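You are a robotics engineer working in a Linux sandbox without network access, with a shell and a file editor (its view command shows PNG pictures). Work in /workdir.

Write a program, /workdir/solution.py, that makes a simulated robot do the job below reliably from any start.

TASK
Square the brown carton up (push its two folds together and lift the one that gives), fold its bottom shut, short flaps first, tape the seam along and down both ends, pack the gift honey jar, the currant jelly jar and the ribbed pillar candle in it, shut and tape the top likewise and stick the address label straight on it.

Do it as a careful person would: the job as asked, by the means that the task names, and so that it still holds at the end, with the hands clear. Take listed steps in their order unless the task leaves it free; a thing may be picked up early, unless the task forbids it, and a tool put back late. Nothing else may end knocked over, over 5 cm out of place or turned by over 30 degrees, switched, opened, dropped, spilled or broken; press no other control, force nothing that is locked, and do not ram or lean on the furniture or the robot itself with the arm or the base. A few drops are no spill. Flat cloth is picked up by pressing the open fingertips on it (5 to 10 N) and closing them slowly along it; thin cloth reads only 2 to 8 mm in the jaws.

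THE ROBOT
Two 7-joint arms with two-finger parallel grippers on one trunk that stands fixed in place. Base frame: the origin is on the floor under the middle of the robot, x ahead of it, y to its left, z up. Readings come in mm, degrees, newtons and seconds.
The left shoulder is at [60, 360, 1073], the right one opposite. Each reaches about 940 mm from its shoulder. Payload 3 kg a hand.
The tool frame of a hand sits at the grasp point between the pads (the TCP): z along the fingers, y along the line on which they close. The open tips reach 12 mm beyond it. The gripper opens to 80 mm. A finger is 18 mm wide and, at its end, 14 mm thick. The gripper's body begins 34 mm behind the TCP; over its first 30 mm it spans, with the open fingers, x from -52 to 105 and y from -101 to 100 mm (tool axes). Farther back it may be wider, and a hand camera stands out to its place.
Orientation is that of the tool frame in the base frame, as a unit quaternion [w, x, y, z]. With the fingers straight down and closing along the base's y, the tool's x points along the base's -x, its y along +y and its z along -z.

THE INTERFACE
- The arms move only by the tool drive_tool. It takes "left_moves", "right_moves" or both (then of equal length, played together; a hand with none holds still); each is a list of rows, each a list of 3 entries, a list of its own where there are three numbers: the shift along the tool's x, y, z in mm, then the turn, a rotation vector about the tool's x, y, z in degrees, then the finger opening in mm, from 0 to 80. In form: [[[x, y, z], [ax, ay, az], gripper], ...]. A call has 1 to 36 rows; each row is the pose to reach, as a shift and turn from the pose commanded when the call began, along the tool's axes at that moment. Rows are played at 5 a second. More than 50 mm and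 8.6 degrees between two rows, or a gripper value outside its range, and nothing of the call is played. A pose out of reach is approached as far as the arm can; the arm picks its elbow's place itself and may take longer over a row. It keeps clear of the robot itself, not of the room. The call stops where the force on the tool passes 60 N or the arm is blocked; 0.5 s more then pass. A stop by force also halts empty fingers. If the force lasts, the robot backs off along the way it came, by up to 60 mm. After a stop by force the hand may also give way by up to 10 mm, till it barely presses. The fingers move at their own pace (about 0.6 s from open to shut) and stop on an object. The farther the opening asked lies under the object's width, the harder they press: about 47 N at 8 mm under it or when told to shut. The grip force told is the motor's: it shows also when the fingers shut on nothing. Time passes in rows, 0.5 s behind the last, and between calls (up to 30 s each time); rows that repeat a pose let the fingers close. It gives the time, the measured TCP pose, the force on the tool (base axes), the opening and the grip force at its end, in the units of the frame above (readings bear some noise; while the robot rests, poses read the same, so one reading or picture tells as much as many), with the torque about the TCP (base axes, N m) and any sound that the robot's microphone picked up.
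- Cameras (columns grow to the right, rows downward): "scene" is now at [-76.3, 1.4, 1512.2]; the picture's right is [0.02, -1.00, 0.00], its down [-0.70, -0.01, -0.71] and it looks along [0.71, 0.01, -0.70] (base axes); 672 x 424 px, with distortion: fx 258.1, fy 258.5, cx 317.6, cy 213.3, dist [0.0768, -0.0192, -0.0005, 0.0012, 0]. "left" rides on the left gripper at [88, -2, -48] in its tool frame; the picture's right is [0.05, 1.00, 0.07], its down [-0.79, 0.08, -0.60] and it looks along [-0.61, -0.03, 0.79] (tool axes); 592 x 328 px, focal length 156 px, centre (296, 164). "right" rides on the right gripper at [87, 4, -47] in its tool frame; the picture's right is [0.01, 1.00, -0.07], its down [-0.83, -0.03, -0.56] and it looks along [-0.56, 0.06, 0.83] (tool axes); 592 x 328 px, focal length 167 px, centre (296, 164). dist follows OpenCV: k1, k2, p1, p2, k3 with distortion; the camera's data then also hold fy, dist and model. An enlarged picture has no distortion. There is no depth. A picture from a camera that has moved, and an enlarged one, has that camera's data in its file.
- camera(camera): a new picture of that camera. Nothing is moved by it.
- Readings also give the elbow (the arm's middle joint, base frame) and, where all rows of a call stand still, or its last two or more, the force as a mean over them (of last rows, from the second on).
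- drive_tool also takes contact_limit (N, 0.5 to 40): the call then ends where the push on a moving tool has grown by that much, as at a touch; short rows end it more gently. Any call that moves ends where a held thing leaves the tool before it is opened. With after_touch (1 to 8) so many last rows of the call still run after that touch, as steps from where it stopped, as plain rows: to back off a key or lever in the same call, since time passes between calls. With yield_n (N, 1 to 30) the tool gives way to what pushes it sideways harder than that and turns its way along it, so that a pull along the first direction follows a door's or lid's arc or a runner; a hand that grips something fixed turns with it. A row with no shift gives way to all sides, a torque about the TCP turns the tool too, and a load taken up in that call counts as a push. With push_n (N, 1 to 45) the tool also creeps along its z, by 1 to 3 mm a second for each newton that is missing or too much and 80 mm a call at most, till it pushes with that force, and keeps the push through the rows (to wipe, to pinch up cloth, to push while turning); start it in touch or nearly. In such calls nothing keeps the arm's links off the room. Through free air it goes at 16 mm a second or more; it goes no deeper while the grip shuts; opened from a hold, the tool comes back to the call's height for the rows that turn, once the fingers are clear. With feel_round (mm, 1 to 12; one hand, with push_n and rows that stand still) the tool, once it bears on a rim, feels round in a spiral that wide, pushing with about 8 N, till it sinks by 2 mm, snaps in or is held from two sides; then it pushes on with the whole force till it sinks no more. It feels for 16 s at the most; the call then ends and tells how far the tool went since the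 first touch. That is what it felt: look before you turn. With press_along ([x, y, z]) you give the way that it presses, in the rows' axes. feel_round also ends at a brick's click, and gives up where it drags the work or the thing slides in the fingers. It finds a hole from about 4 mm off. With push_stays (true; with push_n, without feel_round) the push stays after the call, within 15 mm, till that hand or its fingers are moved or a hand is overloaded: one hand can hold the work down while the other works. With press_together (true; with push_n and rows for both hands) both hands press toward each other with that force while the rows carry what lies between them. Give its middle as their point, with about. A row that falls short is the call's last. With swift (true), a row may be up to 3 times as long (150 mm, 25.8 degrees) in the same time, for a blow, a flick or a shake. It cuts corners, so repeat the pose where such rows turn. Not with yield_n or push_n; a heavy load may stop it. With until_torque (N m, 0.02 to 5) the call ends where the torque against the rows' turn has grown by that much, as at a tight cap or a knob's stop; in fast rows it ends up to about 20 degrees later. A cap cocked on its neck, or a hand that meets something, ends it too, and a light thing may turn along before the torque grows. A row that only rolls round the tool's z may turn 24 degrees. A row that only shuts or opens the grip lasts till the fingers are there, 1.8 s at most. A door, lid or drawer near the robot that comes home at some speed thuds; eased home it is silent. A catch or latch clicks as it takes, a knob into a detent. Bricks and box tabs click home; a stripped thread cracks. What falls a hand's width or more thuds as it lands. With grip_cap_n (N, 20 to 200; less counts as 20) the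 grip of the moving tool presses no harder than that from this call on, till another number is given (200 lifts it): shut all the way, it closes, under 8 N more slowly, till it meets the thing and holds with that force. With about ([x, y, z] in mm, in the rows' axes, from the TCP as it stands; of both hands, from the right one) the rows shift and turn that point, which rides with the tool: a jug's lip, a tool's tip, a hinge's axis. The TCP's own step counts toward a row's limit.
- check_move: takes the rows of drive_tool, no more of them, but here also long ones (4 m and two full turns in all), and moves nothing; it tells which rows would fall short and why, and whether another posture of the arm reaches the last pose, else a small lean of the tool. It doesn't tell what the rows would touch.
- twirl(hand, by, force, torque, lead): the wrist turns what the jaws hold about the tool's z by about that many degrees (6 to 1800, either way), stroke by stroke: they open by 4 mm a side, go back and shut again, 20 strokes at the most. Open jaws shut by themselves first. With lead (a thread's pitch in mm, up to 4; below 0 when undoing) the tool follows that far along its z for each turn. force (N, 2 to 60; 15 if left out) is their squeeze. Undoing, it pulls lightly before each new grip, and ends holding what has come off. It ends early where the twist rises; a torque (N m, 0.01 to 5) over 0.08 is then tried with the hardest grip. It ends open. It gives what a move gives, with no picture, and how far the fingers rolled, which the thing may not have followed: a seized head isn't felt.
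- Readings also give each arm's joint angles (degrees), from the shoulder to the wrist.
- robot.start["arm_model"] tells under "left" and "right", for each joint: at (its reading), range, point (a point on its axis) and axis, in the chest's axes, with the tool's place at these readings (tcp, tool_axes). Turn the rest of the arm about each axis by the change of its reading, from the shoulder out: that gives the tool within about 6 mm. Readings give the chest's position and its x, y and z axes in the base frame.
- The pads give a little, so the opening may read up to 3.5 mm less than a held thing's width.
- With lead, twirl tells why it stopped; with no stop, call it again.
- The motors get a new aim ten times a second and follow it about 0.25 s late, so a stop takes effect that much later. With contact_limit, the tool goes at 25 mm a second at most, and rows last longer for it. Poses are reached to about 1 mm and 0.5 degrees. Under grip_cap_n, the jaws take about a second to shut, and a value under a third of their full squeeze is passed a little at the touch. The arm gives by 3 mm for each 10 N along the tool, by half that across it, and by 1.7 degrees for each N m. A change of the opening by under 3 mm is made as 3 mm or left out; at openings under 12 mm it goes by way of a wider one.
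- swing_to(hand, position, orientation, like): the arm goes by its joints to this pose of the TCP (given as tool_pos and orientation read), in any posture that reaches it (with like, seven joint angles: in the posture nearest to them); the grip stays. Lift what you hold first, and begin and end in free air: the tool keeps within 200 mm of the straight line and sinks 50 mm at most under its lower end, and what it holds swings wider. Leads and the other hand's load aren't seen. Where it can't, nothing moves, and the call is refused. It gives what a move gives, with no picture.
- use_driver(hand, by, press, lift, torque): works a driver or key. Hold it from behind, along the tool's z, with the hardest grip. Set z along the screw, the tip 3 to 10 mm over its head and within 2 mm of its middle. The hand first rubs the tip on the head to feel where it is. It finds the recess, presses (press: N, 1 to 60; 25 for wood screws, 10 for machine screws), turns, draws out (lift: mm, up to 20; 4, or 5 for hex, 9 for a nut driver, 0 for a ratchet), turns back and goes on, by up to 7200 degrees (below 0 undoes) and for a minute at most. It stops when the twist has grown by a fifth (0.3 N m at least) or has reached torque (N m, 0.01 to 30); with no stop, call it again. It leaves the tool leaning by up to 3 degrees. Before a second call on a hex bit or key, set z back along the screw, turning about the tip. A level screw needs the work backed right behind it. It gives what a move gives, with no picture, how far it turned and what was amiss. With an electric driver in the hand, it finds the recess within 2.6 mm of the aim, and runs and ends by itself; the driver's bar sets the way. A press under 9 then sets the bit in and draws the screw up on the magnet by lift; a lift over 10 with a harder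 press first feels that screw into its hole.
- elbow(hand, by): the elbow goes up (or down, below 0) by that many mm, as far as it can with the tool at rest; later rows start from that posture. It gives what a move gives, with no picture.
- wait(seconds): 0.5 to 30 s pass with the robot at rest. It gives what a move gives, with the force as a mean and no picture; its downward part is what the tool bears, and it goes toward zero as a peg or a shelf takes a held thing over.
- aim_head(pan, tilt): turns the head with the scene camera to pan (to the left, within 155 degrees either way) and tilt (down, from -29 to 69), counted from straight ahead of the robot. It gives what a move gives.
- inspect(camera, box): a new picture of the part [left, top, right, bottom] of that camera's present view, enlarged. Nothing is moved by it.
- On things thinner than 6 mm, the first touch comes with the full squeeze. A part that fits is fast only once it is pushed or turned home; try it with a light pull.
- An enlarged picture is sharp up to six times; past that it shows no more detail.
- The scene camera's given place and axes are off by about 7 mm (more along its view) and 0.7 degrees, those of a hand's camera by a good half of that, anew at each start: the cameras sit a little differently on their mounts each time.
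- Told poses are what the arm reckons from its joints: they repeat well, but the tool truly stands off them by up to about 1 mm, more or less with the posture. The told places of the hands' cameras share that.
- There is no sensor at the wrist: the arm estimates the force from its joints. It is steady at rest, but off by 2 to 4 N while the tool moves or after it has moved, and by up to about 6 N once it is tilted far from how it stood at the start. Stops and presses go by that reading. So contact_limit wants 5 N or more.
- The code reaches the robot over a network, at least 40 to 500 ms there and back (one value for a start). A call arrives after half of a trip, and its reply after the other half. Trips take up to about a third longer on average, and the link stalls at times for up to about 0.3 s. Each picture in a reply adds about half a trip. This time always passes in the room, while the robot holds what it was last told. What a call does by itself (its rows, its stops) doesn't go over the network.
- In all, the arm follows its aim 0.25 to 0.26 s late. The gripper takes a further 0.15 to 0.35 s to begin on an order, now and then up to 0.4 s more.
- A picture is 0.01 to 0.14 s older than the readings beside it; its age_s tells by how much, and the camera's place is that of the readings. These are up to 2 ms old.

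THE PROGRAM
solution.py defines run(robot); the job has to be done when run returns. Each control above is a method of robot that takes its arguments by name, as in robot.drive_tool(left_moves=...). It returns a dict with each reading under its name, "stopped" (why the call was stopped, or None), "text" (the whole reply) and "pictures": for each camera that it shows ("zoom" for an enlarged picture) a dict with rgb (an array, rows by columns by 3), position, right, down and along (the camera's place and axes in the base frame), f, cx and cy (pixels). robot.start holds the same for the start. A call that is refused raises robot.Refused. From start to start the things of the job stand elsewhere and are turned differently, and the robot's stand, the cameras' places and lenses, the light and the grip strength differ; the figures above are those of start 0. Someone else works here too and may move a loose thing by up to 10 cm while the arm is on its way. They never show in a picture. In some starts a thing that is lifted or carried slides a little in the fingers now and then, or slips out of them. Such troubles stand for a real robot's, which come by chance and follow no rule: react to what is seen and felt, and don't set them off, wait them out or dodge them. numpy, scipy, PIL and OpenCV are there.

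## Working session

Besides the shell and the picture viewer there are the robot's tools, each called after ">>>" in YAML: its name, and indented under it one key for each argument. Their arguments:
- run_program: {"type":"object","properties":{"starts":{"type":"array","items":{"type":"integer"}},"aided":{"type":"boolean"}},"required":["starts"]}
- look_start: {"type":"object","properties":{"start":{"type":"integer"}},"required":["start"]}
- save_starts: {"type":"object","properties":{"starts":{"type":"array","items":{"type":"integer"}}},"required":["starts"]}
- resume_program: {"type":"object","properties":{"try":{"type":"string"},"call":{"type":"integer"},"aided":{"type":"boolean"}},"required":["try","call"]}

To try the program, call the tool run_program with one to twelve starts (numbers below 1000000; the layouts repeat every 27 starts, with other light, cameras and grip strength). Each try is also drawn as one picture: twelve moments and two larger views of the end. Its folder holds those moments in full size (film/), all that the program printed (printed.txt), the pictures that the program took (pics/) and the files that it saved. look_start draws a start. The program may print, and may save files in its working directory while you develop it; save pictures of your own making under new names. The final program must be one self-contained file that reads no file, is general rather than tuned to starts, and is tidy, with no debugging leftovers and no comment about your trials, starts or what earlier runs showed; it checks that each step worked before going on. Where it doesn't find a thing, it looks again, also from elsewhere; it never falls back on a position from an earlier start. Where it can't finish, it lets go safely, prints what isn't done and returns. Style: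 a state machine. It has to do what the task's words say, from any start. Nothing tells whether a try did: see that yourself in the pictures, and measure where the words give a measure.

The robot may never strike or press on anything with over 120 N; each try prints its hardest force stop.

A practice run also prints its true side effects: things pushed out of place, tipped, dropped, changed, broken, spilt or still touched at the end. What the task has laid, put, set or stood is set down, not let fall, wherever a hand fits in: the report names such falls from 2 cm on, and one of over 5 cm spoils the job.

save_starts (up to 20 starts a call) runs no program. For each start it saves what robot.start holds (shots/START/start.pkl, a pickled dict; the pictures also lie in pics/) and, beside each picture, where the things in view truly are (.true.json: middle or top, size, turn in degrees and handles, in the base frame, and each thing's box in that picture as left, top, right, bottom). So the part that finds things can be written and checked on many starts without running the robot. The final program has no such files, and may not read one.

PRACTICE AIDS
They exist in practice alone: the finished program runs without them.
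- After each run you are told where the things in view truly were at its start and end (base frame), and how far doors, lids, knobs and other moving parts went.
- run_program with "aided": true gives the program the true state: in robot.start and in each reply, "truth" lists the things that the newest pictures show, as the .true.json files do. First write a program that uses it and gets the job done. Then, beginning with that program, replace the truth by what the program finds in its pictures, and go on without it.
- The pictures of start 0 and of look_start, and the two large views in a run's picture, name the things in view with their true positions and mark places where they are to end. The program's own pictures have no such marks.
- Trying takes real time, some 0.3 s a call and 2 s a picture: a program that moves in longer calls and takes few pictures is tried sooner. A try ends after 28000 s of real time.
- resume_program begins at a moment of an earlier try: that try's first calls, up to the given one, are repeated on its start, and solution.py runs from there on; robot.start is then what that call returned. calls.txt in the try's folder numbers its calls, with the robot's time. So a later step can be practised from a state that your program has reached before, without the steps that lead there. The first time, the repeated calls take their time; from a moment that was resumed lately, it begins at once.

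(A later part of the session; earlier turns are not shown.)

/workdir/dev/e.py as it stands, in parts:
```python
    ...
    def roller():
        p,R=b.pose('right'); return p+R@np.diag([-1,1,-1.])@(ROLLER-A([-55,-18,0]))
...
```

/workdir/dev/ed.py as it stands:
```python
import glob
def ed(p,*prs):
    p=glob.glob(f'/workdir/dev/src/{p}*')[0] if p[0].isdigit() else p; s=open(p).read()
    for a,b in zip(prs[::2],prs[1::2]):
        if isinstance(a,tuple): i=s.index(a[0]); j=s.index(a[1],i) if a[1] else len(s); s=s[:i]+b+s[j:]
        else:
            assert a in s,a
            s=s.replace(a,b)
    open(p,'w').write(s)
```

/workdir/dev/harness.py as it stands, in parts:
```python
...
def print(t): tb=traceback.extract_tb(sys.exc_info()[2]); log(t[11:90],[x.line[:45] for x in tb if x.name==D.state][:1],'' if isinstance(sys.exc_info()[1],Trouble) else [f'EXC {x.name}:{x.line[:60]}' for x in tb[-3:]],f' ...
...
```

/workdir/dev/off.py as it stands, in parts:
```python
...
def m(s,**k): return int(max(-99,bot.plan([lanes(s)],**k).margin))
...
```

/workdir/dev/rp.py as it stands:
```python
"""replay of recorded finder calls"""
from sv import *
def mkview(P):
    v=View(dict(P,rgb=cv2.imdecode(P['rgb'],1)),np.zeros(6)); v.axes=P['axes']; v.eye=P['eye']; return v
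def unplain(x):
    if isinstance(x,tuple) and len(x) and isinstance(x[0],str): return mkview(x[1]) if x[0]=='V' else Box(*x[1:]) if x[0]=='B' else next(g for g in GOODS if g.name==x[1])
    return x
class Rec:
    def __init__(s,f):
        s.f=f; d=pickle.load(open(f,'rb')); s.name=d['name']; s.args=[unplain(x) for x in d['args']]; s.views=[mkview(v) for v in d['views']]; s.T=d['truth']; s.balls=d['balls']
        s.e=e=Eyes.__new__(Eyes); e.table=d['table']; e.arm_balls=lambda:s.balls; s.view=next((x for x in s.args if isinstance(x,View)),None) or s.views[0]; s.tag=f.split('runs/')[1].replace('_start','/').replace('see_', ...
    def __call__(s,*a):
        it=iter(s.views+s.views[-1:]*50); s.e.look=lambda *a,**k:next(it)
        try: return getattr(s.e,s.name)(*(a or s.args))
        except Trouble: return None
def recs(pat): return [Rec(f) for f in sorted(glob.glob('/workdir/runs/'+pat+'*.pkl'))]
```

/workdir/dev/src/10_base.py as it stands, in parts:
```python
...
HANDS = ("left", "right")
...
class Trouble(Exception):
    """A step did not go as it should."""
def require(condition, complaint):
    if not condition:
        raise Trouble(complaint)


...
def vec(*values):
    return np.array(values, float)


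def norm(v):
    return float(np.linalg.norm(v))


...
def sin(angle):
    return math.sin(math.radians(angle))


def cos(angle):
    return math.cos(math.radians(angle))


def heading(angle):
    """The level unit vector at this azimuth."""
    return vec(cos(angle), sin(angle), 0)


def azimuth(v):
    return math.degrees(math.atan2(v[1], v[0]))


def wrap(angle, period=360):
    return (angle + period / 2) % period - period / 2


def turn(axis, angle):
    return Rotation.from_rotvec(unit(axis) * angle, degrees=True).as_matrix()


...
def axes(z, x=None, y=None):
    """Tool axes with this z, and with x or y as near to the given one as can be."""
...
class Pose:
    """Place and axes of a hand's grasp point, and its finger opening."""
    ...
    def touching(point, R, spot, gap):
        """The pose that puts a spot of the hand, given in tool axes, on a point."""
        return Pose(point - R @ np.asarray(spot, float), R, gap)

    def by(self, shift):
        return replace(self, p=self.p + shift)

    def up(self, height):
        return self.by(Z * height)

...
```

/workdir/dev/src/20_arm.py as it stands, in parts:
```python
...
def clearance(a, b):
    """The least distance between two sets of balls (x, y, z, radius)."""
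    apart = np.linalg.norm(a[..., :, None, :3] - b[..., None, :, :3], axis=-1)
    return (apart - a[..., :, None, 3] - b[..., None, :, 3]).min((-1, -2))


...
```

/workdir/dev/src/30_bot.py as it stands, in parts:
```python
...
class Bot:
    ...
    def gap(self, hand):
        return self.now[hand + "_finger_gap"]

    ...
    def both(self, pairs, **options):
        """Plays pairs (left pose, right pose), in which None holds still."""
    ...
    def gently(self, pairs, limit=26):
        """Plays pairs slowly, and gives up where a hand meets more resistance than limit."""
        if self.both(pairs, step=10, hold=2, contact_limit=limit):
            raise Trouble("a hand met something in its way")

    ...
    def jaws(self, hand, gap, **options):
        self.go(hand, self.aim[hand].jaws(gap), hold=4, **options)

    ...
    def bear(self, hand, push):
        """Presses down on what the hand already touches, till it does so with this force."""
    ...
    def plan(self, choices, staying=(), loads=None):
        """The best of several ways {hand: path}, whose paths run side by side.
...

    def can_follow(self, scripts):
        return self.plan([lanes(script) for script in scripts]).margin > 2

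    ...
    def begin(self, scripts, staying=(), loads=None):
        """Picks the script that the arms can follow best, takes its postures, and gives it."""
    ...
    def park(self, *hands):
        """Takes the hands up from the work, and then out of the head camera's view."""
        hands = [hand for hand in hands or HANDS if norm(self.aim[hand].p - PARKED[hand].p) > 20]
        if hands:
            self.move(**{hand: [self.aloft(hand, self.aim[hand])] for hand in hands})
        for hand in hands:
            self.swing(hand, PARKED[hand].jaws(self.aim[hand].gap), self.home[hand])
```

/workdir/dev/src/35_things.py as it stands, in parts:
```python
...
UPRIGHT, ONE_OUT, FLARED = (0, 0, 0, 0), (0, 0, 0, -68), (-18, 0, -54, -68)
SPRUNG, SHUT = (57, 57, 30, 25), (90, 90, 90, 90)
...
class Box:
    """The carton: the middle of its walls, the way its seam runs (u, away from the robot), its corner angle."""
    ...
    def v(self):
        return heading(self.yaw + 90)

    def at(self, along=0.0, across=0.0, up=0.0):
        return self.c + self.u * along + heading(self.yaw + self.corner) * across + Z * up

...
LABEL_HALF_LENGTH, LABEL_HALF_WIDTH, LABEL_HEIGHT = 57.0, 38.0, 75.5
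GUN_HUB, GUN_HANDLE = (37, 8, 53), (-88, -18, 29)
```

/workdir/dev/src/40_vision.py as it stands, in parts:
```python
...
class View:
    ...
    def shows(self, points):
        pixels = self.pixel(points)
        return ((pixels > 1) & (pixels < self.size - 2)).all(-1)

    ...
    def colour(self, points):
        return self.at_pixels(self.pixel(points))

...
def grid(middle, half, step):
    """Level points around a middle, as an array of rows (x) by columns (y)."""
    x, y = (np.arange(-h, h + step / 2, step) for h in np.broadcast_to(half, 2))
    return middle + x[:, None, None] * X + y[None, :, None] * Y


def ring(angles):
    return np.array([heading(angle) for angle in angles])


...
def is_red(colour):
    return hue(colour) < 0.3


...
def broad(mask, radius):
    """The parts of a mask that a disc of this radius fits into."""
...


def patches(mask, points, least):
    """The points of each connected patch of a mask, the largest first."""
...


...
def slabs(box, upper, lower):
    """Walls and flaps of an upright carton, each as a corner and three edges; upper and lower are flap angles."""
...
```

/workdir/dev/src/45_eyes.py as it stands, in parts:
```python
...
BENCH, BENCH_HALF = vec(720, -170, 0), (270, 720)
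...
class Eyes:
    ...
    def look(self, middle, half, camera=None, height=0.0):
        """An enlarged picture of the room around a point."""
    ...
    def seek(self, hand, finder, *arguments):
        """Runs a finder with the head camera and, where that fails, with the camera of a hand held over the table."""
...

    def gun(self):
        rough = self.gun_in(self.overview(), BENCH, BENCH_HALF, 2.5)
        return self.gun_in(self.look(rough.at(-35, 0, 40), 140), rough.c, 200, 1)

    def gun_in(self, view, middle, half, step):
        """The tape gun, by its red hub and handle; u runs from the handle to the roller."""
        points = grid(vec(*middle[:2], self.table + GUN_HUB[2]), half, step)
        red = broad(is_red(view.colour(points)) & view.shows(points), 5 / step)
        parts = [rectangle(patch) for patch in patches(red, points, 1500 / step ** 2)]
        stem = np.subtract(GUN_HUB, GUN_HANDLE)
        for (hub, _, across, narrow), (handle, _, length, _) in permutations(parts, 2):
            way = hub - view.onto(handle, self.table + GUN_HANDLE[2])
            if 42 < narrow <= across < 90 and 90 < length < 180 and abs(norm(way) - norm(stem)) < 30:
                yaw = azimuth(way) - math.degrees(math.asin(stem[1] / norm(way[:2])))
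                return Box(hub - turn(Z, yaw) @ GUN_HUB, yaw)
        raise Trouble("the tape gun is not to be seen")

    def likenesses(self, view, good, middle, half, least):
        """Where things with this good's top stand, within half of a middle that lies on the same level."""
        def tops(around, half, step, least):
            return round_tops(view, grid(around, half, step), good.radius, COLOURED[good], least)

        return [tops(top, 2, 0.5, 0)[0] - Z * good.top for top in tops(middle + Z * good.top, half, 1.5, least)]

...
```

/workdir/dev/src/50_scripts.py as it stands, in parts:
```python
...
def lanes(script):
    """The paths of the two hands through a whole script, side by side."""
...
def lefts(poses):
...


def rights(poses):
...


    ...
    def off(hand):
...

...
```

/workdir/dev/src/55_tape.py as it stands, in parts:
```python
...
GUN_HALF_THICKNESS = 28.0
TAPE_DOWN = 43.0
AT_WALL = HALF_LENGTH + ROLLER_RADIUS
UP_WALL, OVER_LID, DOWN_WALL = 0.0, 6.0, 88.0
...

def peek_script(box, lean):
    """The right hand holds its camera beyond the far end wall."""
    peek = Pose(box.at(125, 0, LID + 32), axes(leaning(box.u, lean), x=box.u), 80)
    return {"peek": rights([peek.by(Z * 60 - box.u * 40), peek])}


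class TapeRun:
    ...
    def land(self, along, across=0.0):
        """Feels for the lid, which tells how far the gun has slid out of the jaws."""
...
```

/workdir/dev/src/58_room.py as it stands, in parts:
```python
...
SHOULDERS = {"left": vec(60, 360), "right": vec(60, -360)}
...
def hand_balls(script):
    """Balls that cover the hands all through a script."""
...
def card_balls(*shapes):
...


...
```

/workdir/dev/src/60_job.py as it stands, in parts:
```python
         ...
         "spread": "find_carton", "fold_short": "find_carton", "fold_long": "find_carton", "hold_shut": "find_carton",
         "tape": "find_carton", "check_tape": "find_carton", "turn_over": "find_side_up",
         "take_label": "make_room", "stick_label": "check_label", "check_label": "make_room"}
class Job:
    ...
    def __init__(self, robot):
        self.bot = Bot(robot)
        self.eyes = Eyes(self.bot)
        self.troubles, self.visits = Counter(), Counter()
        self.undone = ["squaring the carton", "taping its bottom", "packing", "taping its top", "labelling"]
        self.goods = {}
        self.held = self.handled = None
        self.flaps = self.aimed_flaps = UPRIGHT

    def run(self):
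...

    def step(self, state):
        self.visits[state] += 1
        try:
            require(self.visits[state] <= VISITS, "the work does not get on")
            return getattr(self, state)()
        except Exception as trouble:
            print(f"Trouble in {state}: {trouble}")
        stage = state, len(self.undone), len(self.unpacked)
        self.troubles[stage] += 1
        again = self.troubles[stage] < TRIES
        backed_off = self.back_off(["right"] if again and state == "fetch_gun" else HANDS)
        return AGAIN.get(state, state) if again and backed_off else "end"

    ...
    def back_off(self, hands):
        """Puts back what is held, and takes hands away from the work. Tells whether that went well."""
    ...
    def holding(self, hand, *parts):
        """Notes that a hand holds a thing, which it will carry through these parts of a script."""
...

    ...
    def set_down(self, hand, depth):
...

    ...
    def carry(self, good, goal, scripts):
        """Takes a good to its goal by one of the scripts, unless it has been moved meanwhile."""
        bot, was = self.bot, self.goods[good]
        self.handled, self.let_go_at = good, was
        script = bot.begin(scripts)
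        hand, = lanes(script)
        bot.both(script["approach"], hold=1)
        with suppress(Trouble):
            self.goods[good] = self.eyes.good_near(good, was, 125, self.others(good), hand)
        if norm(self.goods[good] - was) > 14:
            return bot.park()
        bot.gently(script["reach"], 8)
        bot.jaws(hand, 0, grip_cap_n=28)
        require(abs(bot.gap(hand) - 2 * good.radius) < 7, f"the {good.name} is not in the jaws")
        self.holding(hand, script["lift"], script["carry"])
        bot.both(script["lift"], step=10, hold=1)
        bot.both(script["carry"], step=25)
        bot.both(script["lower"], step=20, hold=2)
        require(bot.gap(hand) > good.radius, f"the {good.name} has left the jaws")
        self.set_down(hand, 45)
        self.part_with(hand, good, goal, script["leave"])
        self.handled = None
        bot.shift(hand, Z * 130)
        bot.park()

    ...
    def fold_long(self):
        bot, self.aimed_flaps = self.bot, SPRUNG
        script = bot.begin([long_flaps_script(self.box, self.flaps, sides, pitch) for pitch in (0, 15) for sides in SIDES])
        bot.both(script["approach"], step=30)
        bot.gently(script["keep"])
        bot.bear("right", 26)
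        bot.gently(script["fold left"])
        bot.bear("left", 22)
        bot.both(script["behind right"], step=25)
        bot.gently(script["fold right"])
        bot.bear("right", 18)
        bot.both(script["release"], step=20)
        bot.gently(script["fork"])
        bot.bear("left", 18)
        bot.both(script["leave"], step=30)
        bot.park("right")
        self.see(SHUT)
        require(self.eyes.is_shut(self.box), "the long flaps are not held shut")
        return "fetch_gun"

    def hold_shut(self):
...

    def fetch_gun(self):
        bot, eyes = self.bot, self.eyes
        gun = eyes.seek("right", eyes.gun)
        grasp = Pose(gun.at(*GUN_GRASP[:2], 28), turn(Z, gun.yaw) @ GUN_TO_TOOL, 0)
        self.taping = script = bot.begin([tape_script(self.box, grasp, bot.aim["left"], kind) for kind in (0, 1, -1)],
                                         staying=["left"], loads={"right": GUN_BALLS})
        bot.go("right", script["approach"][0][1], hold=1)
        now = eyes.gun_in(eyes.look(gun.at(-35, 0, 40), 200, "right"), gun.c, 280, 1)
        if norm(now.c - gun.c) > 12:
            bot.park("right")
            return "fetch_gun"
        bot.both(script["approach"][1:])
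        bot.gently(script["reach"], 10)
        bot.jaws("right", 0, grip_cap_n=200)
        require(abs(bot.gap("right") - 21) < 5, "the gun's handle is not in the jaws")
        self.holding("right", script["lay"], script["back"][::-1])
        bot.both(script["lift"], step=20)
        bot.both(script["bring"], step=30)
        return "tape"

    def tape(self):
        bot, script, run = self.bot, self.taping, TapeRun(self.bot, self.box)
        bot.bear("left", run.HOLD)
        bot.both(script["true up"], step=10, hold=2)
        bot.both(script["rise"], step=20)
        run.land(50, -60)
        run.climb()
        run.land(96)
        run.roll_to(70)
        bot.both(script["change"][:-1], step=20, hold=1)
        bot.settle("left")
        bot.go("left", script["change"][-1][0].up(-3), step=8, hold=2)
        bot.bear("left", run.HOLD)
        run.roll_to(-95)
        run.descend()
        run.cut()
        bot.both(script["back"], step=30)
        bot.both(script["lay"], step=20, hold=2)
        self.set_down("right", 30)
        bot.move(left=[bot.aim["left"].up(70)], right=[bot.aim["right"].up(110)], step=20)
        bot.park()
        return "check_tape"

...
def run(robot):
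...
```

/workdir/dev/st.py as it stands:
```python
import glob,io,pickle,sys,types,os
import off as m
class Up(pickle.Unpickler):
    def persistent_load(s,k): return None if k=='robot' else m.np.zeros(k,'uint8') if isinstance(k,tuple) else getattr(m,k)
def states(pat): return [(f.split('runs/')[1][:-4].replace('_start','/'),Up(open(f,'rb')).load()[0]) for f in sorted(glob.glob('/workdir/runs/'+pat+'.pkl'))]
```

View /tmp/m.png

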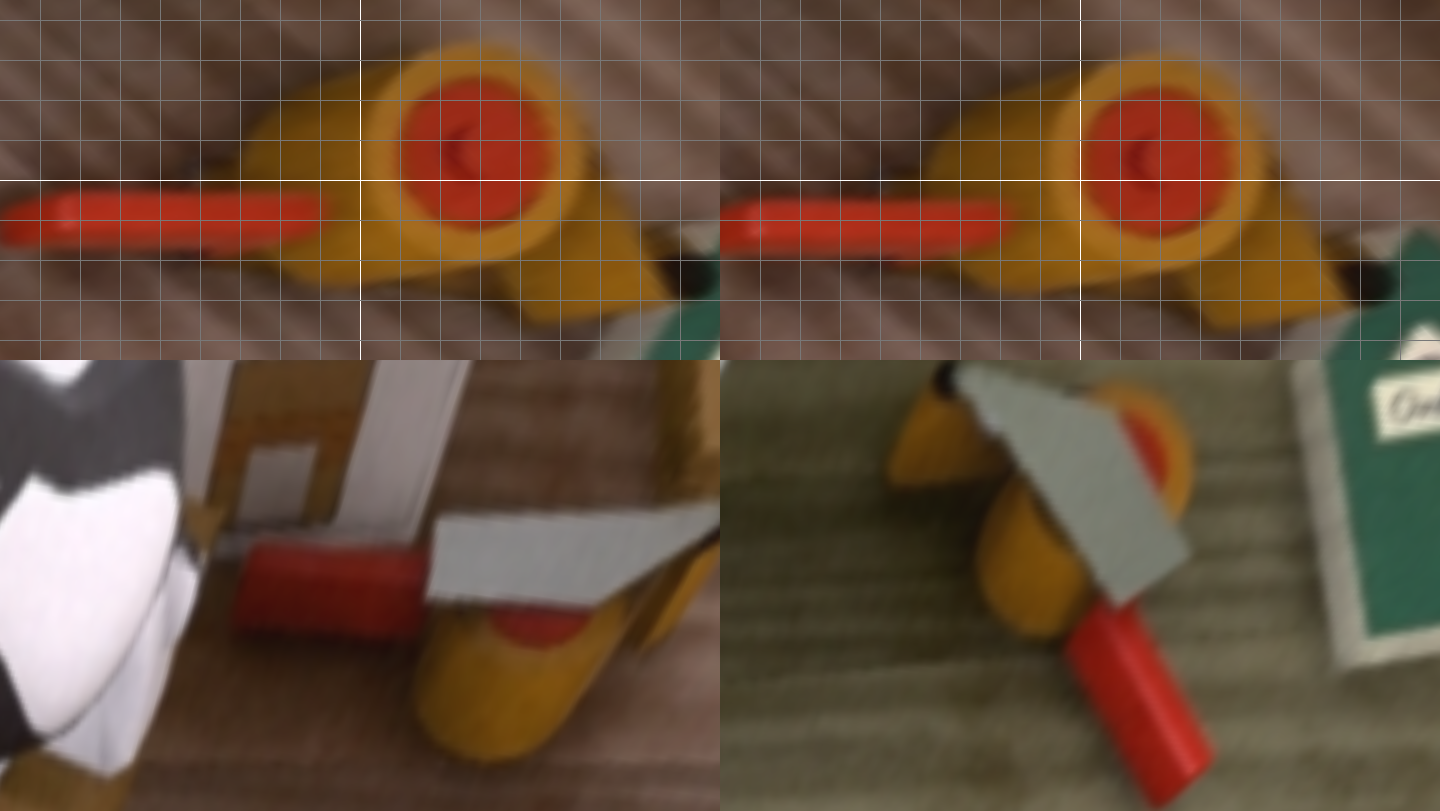

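```bash
cd /workdir/dev; cat > e1.py <<'EOF'
from ed import ed
ed('45',('    def gun(self):','    def gun_in('),'''    def gun(self):
        """The tape gun; u runs from the handle to the roller. Overturned, it is mirrored: its corner is -90."""
        overview = self.overview()
        for finder in self.gun_in, self.overturned_gun_in:
            with suppress(Trouble):
                rough = finder(overview, BENCH, BENCH_HALF, 2.5)
                return finder(self.look(rough.at(-35, 0, 40), 140), rough.c, 200, 1)
        raise Trouble("the tape gun is not to be seen")

''','"""The tape gun, by its red hub and handle; u runs from the handle to the roller."""','"""The tape gun, by its red hub and handle."""',
'''    def likenesses(''','''    def overturned_gun_in(self, view, middle, half, step):
        """The tape gun with its plate up, by its red handle and the roll of tape at one end of that."""
        def orange(gun):
            roll = gun.at(*GUN_HUB[:2], 28) + ring(azimuth(view.eye - gun.c) + np.arange(-80, 81, 10)) * 50
            return np.percentile(view.colour(roll) @ vec(1, 0, -1), 60)

        points = grid(vec(*middle[:2], self.table), half, step)
        red = is_red(view.colour(points + Z * 17)) & is_red(view.colour(points + Z * 41)) & view.shows(points)
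        for handle, yaw, length, width in map(rectangle, patches(broad(red, 5 / step), points, 1500 / step ** 2)):
            ends = [Box(handle - heading(way) * length / 2, way, -90) for way in (yaw, yaw + 180)]
            gun = max((replace(end, c=end.at(-GUN_BUTT, -GUN_HANDLE[1])) for end in ends), key=orange)
            if 65 < length < 140 and width < 40 and orange(gun) > 1.2:
                return gun
        raise Trouble("the tape gun is not to be seen")

    def likenesses(''')
ed('35','GUN_HUB, GUN_HANDLE = (37, 8, 53), (-88, -18, 29)','GUN_HUB, GUN_HANDLE, GUN_BUTT = (37, 8, 53), (-88, -18, 29), -152.0')
ed('55','def peek_script(','''def return_script(gun, home, lean, roll, side, way):
    """The right hand lifts a stray gun lightly by its butt, so that it dangles, and lays it down at home.

    The hand leans back from the roller by lean and sideways by roll; side picks where its camera is, and way
    how it turns. Half a turn more, made between two good leans, brings an overturned gun onto its proper side.
    """
    def hand(gun, along, up, yaw, tilt):
        return Pose.touching(gun.at(along, GUN_HANDLE[1], GUN_HANDLE[2] + up), tilt @ axes(-Z, x=heading(yaw)), 3 * Z, 0)

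    flips = gun.corner != home.corner and lean >= GOOD_LEAN
    home = home if flips else replace(home, corner=gun.corner)
    yaw, spin = gun.yaw + 180 * side, (home.yaw - gun.yaw + 180 * flips) % 360 - 360 * way
    grasp = hand(gun, GUN_BUTT + 22, 0, yaw, turn(gun.u, roll) @ turn(gun.v, -lean))
    before = grasp.by(-grasp.R[:, 2] * 45).jaws(50)
    midway = Pose(vec(600, -560, gun.c[2] + 480), axes(-Z, x=heading(yaw + spin / 2)), 0)
    laying = [hand(home, along, up, yaw + spin, turn(home.v, -GOOD_LEAN)) for along, up in
              [(30, 320), *((30 - 286 * cos(a), 286 * sin(a)) for a in (90, 80, 70, 60, 45)), (GUN_BUTT + 10, 60),
               (GUN_BUTT + 22, 12)]]
    return {"approach": rights([before.up(120), before]),
            "reach": rights([grasp.jaws(50)]),
            "lift": rights([grasp.up(20), grasp.up(290)]),
            "carry": rights([grasp.up(450).toward(midway, 0.3), midway, laying[0]]),
            "lay": rights(laying[1:]),
            "leave": rights([laying[-1].by(Z * 80 - home.u * 40).jaws(40)])}


def peek_script(''','TAPE_DOWN = 43.0\n','GOOD_LEAN = 32.0\nTAPE_DOWN = 43.0\n')
ed('60','''         "tape": "find_carton", "check_tape": "find_carton",''','''         "return_gun": "find_gun", "fetch_gun": "find_gun", "tape": "find_gun", "check_tape": "find_carton",
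        ''','''        self.held = self.handled = None
''','''        self.held = self.handled = self.gun_home = None
        self.holds_flaps = False
''','''        backed_off = self.back_off(["right"] if again and state == "fetch_gun" else HANDS)
''','''        backed_off = self.back_off(["right"] if again and self.holds_flaps else HANDS)
''','''"the long flaps are not held shut")
        return "fetch_gun"''','''"the long flaps are not held shut")
        self.holds_flaps = True
        return "find_gun"''','''        bot.bear("left", 18)
        return "fetch_gun"''','''        bot.bear("left", 18)
        self.holds_flaps = True
        return "find_gun"''',
('    def fetch_gun(self):','        grasp = Pose(gun.at('),'''    def find_gun(self):
        """Looks for the gun; once taken, it has to lie again as it did."""
        self.gun = gun = self.eyes.seek("right", self.eyes.gun)
        home = self.gun_home or gun
        if gun.corner != home.corner or norm(gun.c - home.c) > 22 or abs(wrap(gun.yaw - home.yaw)) > 13:
            return "return_gun"
        self.gun_home = None
        return "fetch_gun" if self.holds_flaps else "check_tape"

    def return_gun(self):
        bot, carton = self.bot, card_balls(slabs(self.box, self.flaps, SHUT if self.bottom_shut else UPRIGHT))
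        toward = np.sign((self.gun.c[:2] - SHOULDERS["right"]) @ self.gun.v[:2])
        for lean, roll in product((GOOD_LEAN, 0, -25), (0, 12 * toward, 22 * toward)):
            scripts = [return_script(self.gun, self.gun_home, lean, roll, side, way) for side in (0, 1) for way in (0, 1)]
            scripts = [{"stay": lefts([bot.aim["left"]]), **script} for script in scripts
                       if clearance(hand_balls(script), carton) > 5]
            if bot.can_follow(scripts, ["left"]):
                break
        script = bot.begin(scripts, ["left"])
        bot.both(script["approach"])
        bot.gently(script["reach"], 10)
        bot.jaws("right", 0, grip_cap_n=20)
        require(abs(bot.gap("right") - 26) < 9, "the gun's handle is not in the jaws")
        self.holding("right", script["lay"][::-1], script["carry"][::-1])
        bot.both(script["lift"], step=15, hold=3)
        bot.both(script["carry"], step=20, angle=5, hold=3)
        bot.both(script["lay"], step=10, hold=2)
        self.set_down("right", 30)
        bot.both(script["leave"], step=20)
        bot.park("right")
        return "find_gun"

    def fetch_gun(self):
        bot, eyes, gun = self.bot, self.eyes, self.gun
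''','''            bot.park("right")
            return "fetch_gun"
        bot.both(script["approach"][1:])
''','''            bot.park("right")
            return "find_gun"
        self.gun_home = gun
        bot.both(script["approach"][1:])
''','''        bot.bear("left", run.HOLD)
        bot.both(script["true up"], step=10, hold=2)
        bot.both(script["rise"], step=20)
        run.land(50, -60)
''','''        self.holds_flaps = False
        bot.bear("left", run.HOLD)
        bot.both(script["true up"], step=10, hold=2)
        bot.both(script["rise"], step=20)
        run.land(50, -60)
''','''        bot.park()
        return "check_tape"''','''        bot.park()
        return "find_gun"''')
ed('30','''    def can_follow(self, scripts):
        return self.plan([lanes(script) for script in scripts]).margin > 2''','''    def can_follow(self, scripts, staying=(), loads=None):
        return self.plan([lanes(script) for script in scripts], staying, loads).margin > 2''')
EOF
python e1.py; cat > t7.py <<'EOF'
from st import *
import off
from off import *
import rp
for pat in ('087_start12/see_0259_gun','087_start12/see_0261_gun','084_start4/see_0287_gun','084_start4/see_0289_gun','086_start13/see_0290_gun'):
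    r=rp.recs(pat)[0]; g=r(); print(pat,g,[(t['centre'],t['yaw'],t['tilt']) for k,t in r.T.items() if 'gun' in k])
(n,j),=states('087_start12/st_0258_fetch_gun'); off.bot=j.bot; home=Box(vec(790,-650,747),-51)
carton=card_balls(slabs(j.box,SHUT,UPRIGHT))
g=rp.recs('087_start12/see_0259_gun')[0]()
for gun in (Box(g.c,g.yaw,-90),Box(vec(865,-160,747),90),Box(vec(790,-650,747),-51,-90),Box(vec(700,-550,747),170,-90),Box(vec(700,-550,747),80,-90)):
    toward = np.sign((gun.c[:2] - SHOULDERS["right"]) @ gun.v[:2]); o=[]
    for lean, roll in product((GOOD_LEAN, 0, -25), (0, 12 * toward, 22 * toward)):
        sc=[return_script(gun, home, lean, roll, side, way) for side in (0, 1) for way in (0, 1)]
        o.append(max((m({"stay": lefts([j.bot.aim["left"]]), **s},staying=['left']),int(clearance(hand_balls(s),carton))) for s in sc))
    print(gun,o)
EOF
time python t7.py
```

```text
087_start12/see_0259_gun None []
087_start12/see_0261_gun Box(c=array([ 859.5, -523.7,  747.2]), yaw=268.18170166015625, corner=-90) []
084_start4/see_0287_gun Box(c=array([ 758.8, -595.4,  739.6]), yaw=27.897274017333984, corner=-90) []
084_start4/see_0289_gun Box(c=array([ 760.8, -589.6,  739.6]), yaw=30.033281326293945, corner=-90) []
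086_start13/see_0290_gun Box(c=array([ 954.6, -342.1,  737.6]), yaw=86.07362232229407, corner=90.0) []Traceback (most recent call last):
  File "/workdir/dev/t7.py", line 10, in <module>
    for gun in (Box(g.c,g.yaw,-90),Box(vec(865,-160,747),90),Box(vec(790,-650,747),-51,-90),Box(vec(700,-550,747),170,-90),Box(vec(700,-550,747),80,-90)):
                    ^^^
AttributeError: 'NoneType' object has no attribute 'c'

real	0m0.899s
user	0m1.015s
sys	0m0.072s
```

```bash
cd /workdir/dev && ls && wc -l src/*.py
```

```text
aid.py
arm.py
b.py
bak
bp.py
cal.py
cam.py
common.py
e.py
e1.py
ed.py
harness.py
kin.py
last.sh
lay.py
lays.py
ld.py
lg.sh
lib0.py
lint.py
log.txt
low.py
lt.sh
mk.sh
mont.py
off.py
old_roll.py
pv.py
reach1.py
reach2.py
rp.py
src
st.py
sv.py
t1.py
t2.py
t3.py
t4.py
t5.py
t6.py
t7.py
tg.py
tgood.py
tr.sh
tup.py
vg.py
   117 src/10_base.py
    92 src/20_arm.py
   227 src/30_bot.py
    67 src/35_things.py
   292 src/40_vision.py
   274 src/45_eyes.py
   315 src/50_scripts.py
   179 src/55_tape.py
    50 src/57_label.py
   106 src/58_room.py
   681 src/60_job.py
  2400 total
```

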